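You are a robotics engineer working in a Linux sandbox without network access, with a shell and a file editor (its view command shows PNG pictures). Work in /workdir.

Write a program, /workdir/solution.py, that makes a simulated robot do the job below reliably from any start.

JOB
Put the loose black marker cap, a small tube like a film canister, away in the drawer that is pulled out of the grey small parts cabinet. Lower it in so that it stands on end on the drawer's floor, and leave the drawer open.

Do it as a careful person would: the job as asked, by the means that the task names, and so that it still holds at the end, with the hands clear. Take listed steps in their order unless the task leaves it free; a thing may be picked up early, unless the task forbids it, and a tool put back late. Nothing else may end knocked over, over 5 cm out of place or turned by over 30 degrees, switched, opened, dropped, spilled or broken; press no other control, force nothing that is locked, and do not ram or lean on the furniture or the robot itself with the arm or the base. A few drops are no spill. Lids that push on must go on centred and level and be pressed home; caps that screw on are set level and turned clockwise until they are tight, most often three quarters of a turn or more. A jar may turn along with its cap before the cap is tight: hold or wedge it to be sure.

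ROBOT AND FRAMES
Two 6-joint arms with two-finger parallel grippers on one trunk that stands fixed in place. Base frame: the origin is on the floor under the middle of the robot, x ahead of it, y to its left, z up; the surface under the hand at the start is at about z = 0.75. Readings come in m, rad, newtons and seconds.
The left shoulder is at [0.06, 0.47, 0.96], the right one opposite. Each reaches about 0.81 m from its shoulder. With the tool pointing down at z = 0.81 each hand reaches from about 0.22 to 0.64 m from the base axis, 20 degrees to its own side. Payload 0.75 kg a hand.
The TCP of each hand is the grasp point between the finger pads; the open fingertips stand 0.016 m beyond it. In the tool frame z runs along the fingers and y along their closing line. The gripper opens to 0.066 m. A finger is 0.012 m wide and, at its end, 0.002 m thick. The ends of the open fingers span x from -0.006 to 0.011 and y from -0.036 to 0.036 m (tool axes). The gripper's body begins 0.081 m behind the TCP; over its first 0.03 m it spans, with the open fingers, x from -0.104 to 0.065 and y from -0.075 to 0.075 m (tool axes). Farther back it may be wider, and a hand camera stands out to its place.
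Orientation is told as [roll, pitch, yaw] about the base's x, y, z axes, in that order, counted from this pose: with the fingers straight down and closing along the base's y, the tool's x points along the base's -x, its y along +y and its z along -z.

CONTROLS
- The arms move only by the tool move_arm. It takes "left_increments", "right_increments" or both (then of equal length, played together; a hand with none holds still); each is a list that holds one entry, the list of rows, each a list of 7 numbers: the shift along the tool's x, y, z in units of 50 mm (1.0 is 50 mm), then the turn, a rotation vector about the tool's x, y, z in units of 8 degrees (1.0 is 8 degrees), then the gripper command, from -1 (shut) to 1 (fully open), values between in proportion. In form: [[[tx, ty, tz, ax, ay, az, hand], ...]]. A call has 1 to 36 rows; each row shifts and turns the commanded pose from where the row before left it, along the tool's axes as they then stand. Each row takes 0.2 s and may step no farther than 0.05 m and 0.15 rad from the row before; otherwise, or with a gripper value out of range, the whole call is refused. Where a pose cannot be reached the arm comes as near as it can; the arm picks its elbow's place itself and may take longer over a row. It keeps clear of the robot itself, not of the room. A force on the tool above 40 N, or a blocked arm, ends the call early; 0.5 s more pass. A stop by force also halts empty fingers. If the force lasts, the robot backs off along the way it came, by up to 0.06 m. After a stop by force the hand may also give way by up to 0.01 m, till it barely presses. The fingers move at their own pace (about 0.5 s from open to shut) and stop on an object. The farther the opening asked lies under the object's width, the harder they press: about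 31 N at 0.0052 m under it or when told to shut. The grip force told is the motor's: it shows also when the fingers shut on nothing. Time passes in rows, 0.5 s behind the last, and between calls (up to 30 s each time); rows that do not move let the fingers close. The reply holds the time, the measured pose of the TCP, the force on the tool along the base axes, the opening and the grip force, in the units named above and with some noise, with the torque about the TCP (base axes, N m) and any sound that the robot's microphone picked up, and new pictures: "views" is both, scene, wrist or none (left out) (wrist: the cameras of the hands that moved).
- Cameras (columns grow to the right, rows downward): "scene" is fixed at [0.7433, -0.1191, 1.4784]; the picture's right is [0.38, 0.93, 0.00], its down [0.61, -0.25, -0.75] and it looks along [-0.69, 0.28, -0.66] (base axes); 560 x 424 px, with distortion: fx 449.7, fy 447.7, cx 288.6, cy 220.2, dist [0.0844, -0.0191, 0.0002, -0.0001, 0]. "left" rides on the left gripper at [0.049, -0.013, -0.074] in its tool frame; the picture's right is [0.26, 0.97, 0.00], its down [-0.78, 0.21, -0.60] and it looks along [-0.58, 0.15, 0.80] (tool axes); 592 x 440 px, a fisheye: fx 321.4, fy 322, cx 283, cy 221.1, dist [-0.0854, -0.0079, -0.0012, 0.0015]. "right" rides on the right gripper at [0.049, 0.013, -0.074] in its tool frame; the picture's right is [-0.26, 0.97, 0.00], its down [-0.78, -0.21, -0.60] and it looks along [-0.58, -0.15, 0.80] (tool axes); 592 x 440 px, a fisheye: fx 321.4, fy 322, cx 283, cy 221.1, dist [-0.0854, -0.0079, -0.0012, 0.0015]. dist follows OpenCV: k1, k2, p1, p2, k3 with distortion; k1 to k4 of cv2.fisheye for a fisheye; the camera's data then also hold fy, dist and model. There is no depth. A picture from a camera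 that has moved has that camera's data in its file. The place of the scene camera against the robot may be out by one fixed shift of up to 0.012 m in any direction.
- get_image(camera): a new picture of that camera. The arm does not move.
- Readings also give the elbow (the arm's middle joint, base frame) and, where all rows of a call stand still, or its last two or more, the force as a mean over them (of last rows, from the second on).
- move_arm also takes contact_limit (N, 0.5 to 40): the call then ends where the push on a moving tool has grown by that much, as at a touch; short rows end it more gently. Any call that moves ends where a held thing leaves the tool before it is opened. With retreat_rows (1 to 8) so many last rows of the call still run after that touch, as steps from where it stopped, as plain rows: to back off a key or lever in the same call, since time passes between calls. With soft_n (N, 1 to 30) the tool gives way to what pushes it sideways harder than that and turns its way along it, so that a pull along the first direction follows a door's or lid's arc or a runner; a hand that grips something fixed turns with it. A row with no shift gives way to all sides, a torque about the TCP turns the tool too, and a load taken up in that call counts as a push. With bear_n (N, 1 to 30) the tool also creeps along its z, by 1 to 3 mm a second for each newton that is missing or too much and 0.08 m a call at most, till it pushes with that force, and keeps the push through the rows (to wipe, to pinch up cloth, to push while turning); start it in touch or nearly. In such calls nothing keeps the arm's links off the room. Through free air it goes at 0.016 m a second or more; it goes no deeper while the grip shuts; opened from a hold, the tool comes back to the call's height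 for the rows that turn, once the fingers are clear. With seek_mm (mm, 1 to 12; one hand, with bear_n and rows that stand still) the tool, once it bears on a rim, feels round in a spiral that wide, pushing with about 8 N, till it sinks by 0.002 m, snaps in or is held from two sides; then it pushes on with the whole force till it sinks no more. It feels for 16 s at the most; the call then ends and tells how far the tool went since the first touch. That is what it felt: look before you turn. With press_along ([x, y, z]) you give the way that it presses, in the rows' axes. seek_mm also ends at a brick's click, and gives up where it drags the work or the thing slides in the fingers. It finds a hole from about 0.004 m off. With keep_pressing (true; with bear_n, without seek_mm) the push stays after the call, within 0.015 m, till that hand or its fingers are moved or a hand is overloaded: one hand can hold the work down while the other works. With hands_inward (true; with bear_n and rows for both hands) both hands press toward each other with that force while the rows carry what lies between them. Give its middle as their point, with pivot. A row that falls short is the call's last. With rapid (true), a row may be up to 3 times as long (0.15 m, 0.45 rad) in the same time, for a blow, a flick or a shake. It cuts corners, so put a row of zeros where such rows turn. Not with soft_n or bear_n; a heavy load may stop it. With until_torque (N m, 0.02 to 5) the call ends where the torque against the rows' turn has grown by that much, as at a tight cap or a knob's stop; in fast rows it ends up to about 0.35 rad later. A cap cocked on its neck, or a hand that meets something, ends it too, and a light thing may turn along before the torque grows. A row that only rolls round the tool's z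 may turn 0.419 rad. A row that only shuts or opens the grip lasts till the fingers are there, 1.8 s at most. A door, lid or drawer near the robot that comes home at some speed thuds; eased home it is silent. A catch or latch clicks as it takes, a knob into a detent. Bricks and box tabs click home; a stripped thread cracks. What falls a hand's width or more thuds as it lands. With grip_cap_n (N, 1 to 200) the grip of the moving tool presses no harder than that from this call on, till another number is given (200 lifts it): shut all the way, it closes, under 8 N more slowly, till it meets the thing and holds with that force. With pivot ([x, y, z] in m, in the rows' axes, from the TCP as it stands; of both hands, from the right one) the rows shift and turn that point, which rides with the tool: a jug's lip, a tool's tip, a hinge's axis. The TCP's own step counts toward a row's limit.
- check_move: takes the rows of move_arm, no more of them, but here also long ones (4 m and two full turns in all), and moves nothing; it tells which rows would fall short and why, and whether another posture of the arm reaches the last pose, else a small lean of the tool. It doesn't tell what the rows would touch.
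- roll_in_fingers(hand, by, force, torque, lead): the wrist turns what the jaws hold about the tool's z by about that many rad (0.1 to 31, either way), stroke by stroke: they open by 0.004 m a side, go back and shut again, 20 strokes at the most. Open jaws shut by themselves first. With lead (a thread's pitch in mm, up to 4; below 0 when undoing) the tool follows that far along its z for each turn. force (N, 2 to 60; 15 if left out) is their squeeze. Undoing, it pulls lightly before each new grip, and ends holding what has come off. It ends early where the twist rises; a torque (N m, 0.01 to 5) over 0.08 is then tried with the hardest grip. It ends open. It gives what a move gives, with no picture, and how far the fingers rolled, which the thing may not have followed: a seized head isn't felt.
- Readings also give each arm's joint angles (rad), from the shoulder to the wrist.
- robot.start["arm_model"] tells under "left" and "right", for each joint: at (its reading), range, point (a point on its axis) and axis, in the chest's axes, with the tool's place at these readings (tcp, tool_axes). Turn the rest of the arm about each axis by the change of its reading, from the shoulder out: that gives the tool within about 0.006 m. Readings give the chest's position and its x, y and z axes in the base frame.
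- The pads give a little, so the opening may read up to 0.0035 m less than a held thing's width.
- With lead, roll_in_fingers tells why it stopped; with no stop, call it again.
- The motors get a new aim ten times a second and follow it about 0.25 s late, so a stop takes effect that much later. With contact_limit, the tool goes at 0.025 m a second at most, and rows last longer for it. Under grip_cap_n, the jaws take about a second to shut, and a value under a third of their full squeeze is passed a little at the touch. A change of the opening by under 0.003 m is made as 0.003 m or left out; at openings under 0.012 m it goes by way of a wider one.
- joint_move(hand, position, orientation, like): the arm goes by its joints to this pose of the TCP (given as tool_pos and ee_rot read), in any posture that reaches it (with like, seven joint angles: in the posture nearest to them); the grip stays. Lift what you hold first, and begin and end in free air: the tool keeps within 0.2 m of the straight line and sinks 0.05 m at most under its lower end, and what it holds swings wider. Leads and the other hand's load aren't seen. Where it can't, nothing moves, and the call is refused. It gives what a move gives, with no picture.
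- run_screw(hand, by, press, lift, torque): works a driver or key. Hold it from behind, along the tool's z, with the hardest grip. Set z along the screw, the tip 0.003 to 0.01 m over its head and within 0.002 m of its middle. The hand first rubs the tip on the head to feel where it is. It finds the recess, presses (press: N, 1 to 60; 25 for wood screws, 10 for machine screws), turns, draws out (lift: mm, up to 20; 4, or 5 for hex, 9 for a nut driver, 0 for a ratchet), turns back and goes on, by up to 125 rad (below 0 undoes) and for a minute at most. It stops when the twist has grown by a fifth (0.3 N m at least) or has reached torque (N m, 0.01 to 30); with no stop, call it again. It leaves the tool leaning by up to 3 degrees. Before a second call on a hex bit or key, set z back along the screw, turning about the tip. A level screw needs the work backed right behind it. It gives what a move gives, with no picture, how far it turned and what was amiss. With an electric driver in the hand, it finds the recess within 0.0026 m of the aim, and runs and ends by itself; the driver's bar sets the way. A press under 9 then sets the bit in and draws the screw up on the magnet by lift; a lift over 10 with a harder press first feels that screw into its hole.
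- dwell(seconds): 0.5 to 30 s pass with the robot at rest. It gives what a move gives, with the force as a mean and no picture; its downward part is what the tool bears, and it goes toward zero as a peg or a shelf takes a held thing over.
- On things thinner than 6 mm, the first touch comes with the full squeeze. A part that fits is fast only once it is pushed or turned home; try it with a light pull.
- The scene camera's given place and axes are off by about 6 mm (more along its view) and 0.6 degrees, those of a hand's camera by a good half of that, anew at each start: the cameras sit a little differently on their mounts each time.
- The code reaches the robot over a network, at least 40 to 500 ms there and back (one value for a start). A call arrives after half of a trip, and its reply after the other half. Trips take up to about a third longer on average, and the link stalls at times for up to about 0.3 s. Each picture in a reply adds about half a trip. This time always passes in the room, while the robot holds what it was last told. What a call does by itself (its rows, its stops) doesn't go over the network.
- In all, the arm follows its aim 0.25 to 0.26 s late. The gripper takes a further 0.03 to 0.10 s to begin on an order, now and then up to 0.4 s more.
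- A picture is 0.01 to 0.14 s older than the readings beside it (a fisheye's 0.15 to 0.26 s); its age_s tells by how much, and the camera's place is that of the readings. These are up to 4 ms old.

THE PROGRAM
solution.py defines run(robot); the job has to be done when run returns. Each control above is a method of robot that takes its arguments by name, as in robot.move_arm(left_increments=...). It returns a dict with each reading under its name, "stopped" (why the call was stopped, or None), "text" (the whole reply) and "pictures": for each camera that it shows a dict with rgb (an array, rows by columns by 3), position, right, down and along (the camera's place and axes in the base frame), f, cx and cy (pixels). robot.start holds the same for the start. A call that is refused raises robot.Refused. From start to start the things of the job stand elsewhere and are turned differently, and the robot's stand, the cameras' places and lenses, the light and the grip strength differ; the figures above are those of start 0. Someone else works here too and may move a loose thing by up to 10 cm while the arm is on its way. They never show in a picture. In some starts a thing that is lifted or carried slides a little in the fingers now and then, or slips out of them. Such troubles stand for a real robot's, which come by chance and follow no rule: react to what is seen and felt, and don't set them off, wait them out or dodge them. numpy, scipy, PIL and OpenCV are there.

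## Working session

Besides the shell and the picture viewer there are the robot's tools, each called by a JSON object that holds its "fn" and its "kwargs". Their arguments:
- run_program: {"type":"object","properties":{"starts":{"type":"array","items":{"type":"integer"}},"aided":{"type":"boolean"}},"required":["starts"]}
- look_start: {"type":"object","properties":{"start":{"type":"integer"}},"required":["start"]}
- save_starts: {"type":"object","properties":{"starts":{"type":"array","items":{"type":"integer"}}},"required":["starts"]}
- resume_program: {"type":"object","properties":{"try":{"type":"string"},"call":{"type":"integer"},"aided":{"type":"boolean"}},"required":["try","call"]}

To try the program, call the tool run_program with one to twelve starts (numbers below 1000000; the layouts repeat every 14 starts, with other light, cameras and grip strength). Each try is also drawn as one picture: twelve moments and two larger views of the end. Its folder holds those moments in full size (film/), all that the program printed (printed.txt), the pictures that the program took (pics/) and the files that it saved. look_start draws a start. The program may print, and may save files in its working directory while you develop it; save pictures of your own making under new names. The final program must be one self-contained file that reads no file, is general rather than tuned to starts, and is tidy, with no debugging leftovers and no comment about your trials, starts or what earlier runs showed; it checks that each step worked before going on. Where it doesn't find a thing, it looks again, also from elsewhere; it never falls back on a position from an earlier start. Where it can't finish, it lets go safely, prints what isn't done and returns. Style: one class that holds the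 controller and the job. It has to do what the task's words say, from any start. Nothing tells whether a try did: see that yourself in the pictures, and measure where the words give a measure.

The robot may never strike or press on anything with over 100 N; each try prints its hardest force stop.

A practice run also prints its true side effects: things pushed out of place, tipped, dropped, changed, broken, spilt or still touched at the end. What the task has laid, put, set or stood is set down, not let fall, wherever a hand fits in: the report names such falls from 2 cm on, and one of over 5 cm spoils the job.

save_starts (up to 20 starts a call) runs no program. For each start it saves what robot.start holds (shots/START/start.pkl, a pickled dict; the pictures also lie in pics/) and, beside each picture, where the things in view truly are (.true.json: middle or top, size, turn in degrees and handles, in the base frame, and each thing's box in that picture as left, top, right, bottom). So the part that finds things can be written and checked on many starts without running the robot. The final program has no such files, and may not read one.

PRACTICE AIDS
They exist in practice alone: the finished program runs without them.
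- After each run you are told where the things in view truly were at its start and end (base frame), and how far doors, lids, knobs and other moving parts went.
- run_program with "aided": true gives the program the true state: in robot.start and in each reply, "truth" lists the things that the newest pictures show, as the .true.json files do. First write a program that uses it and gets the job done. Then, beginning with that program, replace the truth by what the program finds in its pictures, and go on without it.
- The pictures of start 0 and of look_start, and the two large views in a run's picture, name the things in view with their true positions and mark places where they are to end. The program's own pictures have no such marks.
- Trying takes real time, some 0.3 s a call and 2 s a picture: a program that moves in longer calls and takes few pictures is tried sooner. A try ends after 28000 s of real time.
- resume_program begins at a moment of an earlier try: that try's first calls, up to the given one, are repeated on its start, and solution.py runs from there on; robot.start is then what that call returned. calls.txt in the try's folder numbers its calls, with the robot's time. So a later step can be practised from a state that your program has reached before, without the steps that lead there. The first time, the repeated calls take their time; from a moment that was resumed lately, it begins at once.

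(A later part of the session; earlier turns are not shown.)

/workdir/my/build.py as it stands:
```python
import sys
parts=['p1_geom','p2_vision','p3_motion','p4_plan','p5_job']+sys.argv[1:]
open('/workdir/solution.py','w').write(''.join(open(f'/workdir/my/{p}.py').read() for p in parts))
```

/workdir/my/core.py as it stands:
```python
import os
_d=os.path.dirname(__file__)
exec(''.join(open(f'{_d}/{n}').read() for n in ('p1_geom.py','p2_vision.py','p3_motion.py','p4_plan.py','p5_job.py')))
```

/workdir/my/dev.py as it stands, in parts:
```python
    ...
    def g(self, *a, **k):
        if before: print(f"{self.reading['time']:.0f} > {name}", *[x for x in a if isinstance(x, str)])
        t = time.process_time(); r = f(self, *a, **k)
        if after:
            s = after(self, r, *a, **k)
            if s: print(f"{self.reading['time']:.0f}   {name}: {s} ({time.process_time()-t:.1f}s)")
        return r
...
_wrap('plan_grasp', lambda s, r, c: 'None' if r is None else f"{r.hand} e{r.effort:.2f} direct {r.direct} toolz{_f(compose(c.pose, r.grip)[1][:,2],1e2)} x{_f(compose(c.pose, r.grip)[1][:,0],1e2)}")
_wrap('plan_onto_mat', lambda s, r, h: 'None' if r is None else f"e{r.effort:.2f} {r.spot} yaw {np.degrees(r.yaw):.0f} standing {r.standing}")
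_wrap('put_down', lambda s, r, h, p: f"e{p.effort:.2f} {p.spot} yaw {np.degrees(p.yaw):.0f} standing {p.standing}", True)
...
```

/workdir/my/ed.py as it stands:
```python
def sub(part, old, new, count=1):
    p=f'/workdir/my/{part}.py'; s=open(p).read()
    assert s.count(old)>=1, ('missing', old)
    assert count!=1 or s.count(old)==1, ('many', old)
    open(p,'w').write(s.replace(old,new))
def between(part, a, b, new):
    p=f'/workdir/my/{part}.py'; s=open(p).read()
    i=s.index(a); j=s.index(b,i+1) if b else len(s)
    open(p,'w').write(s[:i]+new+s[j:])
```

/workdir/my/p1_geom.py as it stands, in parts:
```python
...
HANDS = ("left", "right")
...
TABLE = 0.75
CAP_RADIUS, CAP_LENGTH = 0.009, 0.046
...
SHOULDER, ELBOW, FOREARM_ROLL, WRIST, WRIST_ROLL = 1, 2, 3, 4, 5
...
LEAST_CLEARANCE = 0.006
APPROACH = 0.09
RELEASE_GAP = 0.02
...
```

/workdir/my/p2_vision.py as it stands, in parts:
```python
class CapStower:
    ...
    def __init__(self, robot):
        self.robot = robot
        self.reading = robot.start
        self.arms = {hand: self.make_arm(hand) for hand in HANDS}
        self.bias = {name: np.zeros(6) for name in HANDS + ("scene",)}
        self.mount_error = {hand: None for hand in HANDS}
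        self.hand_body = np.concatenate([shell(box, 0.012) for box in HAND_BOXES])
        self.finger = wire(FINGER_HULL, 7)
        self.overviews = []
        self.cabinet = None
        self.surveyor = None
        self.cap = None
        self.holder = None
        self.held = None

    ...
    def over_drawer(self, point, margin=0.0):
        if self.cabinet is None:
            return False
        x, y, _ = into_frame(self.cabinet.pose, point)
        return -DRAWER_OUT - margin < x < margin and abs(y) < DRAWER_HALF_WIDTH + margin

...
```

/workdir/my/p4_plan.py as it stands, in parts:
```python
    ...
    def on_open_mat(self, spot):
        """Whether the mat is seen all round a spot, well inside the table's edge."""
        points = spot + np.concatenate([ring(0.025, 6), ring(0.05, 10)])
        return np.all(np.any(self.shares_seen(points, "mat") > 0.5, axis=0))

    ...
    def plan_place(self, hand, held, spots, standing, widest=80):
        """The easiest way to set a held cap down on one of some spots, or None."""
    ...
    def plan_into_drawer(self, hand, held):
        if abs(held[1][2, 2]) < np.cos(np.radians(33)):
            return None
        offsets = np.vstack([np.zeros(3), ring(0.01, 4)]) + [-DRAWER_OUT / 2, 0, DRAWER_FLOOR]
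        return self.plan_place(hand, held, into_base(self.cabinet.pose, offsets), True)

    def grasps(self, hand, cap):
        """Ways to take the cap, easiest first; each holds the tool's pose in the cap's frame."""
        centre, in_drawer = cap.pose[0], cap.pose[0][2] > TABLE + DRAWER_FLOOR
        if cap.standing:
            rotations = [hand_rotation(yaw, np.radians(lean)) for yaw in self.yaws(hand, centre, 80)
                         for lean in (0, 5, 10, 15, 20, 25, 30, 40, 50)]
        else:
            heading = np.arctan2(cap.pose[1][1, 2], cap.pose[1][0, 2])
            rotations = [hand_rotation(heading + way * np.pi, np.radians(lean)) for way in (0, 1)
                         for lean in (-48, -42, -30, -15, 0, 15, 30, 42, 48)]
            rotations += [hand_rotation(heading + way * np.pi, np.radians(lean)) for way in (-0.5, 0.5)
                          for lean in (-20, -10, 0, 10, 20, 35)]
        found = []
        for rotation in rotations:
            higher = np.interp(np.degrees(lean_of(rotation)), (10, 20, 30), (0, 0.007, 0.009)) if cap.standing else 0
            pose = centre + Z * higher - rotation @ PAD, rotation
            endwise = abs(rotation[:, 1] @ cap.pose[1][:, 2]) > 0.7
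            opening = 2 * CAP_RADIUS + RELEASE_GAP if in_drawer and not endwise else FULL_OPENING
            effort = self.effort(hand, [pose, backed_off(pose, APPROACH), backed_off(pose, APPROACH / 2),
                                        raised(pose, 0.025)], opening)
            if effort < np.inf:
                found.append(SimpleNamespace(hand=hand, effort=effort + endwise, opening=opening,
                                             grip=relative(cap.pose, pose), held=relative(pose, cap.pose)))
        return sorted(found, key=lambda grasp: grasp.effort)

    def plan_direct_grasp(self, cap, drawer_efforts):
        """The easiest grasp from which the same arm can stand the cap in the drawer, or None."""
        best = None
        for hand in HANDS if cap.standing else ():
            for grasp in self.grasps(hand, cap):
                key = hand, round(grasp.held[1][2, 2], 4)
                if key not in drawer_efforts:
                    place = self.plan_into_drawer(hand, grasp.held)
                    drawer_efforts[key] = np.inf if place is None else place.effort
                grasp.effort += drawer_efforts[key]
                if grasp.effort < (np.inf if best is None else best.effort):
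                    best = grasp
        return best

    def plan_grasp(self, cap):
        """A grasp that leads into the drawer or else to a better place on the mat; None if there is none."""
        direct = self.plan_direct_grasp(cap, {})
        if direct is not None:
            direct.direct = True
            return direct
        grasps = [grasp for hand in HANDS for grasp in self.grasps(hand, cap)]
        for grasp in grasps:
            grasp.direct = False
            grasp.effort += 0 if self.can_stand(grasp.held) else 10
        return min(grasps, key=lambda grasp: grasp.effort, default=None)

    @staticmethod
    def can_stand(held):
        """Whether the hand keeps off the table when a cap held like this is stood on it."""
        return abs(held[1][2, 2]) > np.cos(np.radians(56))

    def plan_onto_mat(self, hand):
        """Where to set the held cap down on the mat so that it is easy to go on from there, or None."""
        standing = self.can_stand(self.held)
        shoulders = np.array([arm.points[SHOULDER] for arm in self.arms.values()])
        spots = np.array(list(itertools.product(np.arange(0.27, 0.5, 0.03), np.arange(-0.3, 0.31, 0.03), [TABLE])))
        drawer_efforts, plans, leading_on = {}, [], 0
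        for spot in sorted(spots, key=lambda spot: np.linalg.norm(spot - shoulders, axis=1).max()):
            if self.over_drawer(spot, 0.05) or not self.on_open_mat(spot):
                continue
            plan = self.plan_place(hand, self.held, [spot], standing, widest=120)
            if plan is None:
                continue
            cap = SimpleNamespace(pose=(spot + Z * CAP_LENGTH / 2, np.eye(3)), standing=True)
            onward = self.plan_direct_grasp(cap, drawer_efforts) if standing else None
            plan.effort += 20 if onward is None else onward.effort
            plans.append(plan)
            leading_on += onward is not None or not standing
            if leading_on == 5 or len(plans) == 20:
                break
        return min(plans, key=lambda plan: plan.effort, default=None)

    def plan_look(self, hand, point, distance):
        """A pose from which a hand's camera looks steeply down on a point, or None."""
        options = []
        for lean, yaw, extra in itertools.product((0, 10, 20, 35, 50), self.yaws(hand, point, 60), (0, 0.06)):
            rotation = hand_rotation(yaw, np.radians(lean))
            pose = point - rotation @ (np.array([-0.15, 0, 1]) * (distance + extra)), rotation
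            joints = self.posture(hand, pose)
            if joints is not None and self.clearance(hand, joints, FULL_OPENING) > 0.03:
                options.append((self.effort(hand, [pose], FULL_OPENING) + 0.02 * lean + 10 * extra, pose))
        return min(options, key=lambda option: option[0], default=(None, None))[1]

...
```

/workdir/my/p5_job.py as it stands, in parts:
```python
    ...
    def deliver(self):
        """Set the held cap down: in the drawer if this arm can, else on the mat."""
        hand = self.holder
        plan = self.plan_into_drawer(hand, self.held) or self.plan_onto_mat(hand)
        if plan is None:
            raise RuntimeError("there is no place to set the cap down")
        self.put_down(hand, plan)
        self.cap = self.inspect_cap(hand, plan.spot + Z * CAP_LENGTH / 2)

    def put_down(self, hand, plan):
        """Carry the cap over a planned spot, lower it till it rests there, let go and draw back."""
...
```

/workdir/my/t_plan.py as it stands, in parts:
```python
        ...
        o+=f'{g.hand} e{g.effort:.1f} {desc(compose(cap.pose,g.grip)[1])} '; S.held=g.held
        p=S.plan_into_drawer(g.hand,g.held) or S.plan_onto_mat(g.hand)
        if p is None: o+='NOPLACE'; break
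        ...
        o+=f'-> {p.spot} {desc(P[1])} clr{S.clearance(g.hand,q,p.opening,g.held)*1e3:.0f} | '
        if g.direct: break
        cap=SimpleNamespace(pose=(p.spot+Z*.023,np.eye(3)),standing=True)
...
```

```bash
cd /workdir && python3 - <<'E'
import sys; sys.path.insert(0,'/workdir/my')
from ed import *
between('p4_plan','    def plan_grasp','    def plan_look','''    def plan_grasp(self, cap):
        """A grasp that leads into the drawer or else to a better place on the mat; None if there is none."""
        direct = self.plan_direct_grasp(cap, {})
        if direct is not None and direct.effort < EASY_EFFORT:
            return direct
        grasp = min((grasp for hand in HANDS for grasp in self.grasps(hand, cap)), default=None,
                    key=lambda grasp: grasp.effort + (0 if self.can_stand(grasp.held) else 10))
        if direct is not None:
            relay = self.plan_onto_mat(grasp.hand, grasp.held)
            if relay is None or direct.effort < grasp.effort + relay.effort:
                return direct
        return grasp

    @staticmethod
    def can_stand(held):
        """Whether the hand keeps off the table when a cap held like this is stood on it."""
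        return abs(held[1][2, 2]) > np.cos(np.radians(56))

    def plan_onto_mat(self, hand, held):
        """Where to set a held cap down on the mat, with the effort of going on from there; or None."""
        standing = self.can_stand(held)
        shoulders = np.array([arm.points[SHOULDER] for arm in self.arms.values()])
        spots = np.array(list(itertools.product(np.arange(0.27, 0.5, 0.03), np.arange(-0.3, 0.31, 0.03), [TABLE])))
        drawer_efforts, plans, leading_on = {}, [], 0
        for spot in sorted(spots, key=lambda spot: np.linalg.norm(spot - shoulders, axis=1).max()):
            if self.over_drawer(spot, 0.05) or not self.on_open_mat(spot):
                continue
            plan = self.plan_place(hand, held, [spot], standing, widest=120)
            if plan is None:
                continue
            if standing and tuple(spot) not in self.onward:
                cap = SimpleNamespace(pose=(spot + Z * CAP_LENGTH / 2, np.eye(3)), standing=True)
                self.onward[tuple(spot)] = self.plan_direct_grasp(cap, drawer_efforts)
            onward = self.onward[tuple(spot)] if standing else None
            plan.effort += 20 if onward is None else 0.5 + onward.effort
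            plans.append(plan)
            leading_on += onward is not None or not standing
            if leading_on == 5 or len(plans) == 20:
                break
        return min(plans, key=lambda plan: plan.effort, default=None)

    def plan_delivery(self, hand, held):
        """Where to take a held cap: into the drawer, unless a stop on the mat makes that easier."""
        plan = self.plan_into_drawer(hand, held)
        if plan is not None and plan.effort < EASY_EFFORT:
            return plan
        return min(filter(None, (plan, self.plan_onto_mat(hand, held))), key=lambda plan: plan.effort, default=None)

''')
sub('p4_plan','''                grasp.effort += drawer_efforts[key]
''','''                grasp.effort, grasp.direct = grasp.effort + drawer_efforts[key], True
''')
sub('p4_plan','effort=effort + endwise, opening=opening,','effort=effort + endwise, opening=opening, direct=False,')
sub('p1_geom','APPROACH = 0.09','EASY_EFFORT = 2.0\nAPPROACH = 0.09')
sub('p2_vision','''        self.cap = None
''','''        self.onward = {}
        self.cap = None
''')
sub('p5_job','self.plan_into_drawer(hand, self.held) or self.plan_onto_mat(hand)','self.plan_delivery(hand, self.held)')
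sub('p5_job','''        self.put_down(hand, plan)
''','''        self.put_down(hand, plan)
        self.onward.clear()
''')
sub('dev',"lambda s, r, h: 'None' if r is None else f\"e{r.effort:.2f} {r.spot}","lambda s, r, h, held: 'None' if r is None else f\"e{r.effort:.2f} {r.spot}")
sub('t_plan','S.plan_into_drawer(g.hand,g.held) or S.plan_onto_mat(g.hand)','S.plan_delivery(g.hand,g.held)')
sub('t_plan','if g.direct: break','if p.spot[2]>.8: break')
E
python3 my/t_plan.py "(1,3,6,8,13)"; python3 my/build.py dev
```

```text
 1 right e0.2 lean15 yaw45 -> [ 0.3  -0.    0.75] lean15 yaw63 clr51 | left e0.4 lean0 yaw-83 -> [0.434 0.176 0.845] lean0 yaw2 clr23 |  13.3s
 3 right e3.3 lean25 yaw17 -> [0.385 0.034 0.845] lean25 yaw97 clr10 |  9.2s
 6 right e2.2 lean20 yaw48 -> [0.316 0.076 0.845] lean20 yaw85 clr14 |  7.3s
 8 right e0.0 lean0 yaw28 -> [ 0.27 -0.06  0.75] lean0 yaw123 clr32 | left e0.9 lean5 yaw-68 -> [0.345 0.114 0.845] lean5 yaw-91 clr20 |  12.0s
13 right e0.0 lean0 yaw27 -> [ 0.3  -0.06  0.75] lean0 yaw20 clr33 | left e0.9 lean10 yaw-66 -> [0.365 0.136 0.845] lean10 yaw-88 clr18 |  12.5s
```

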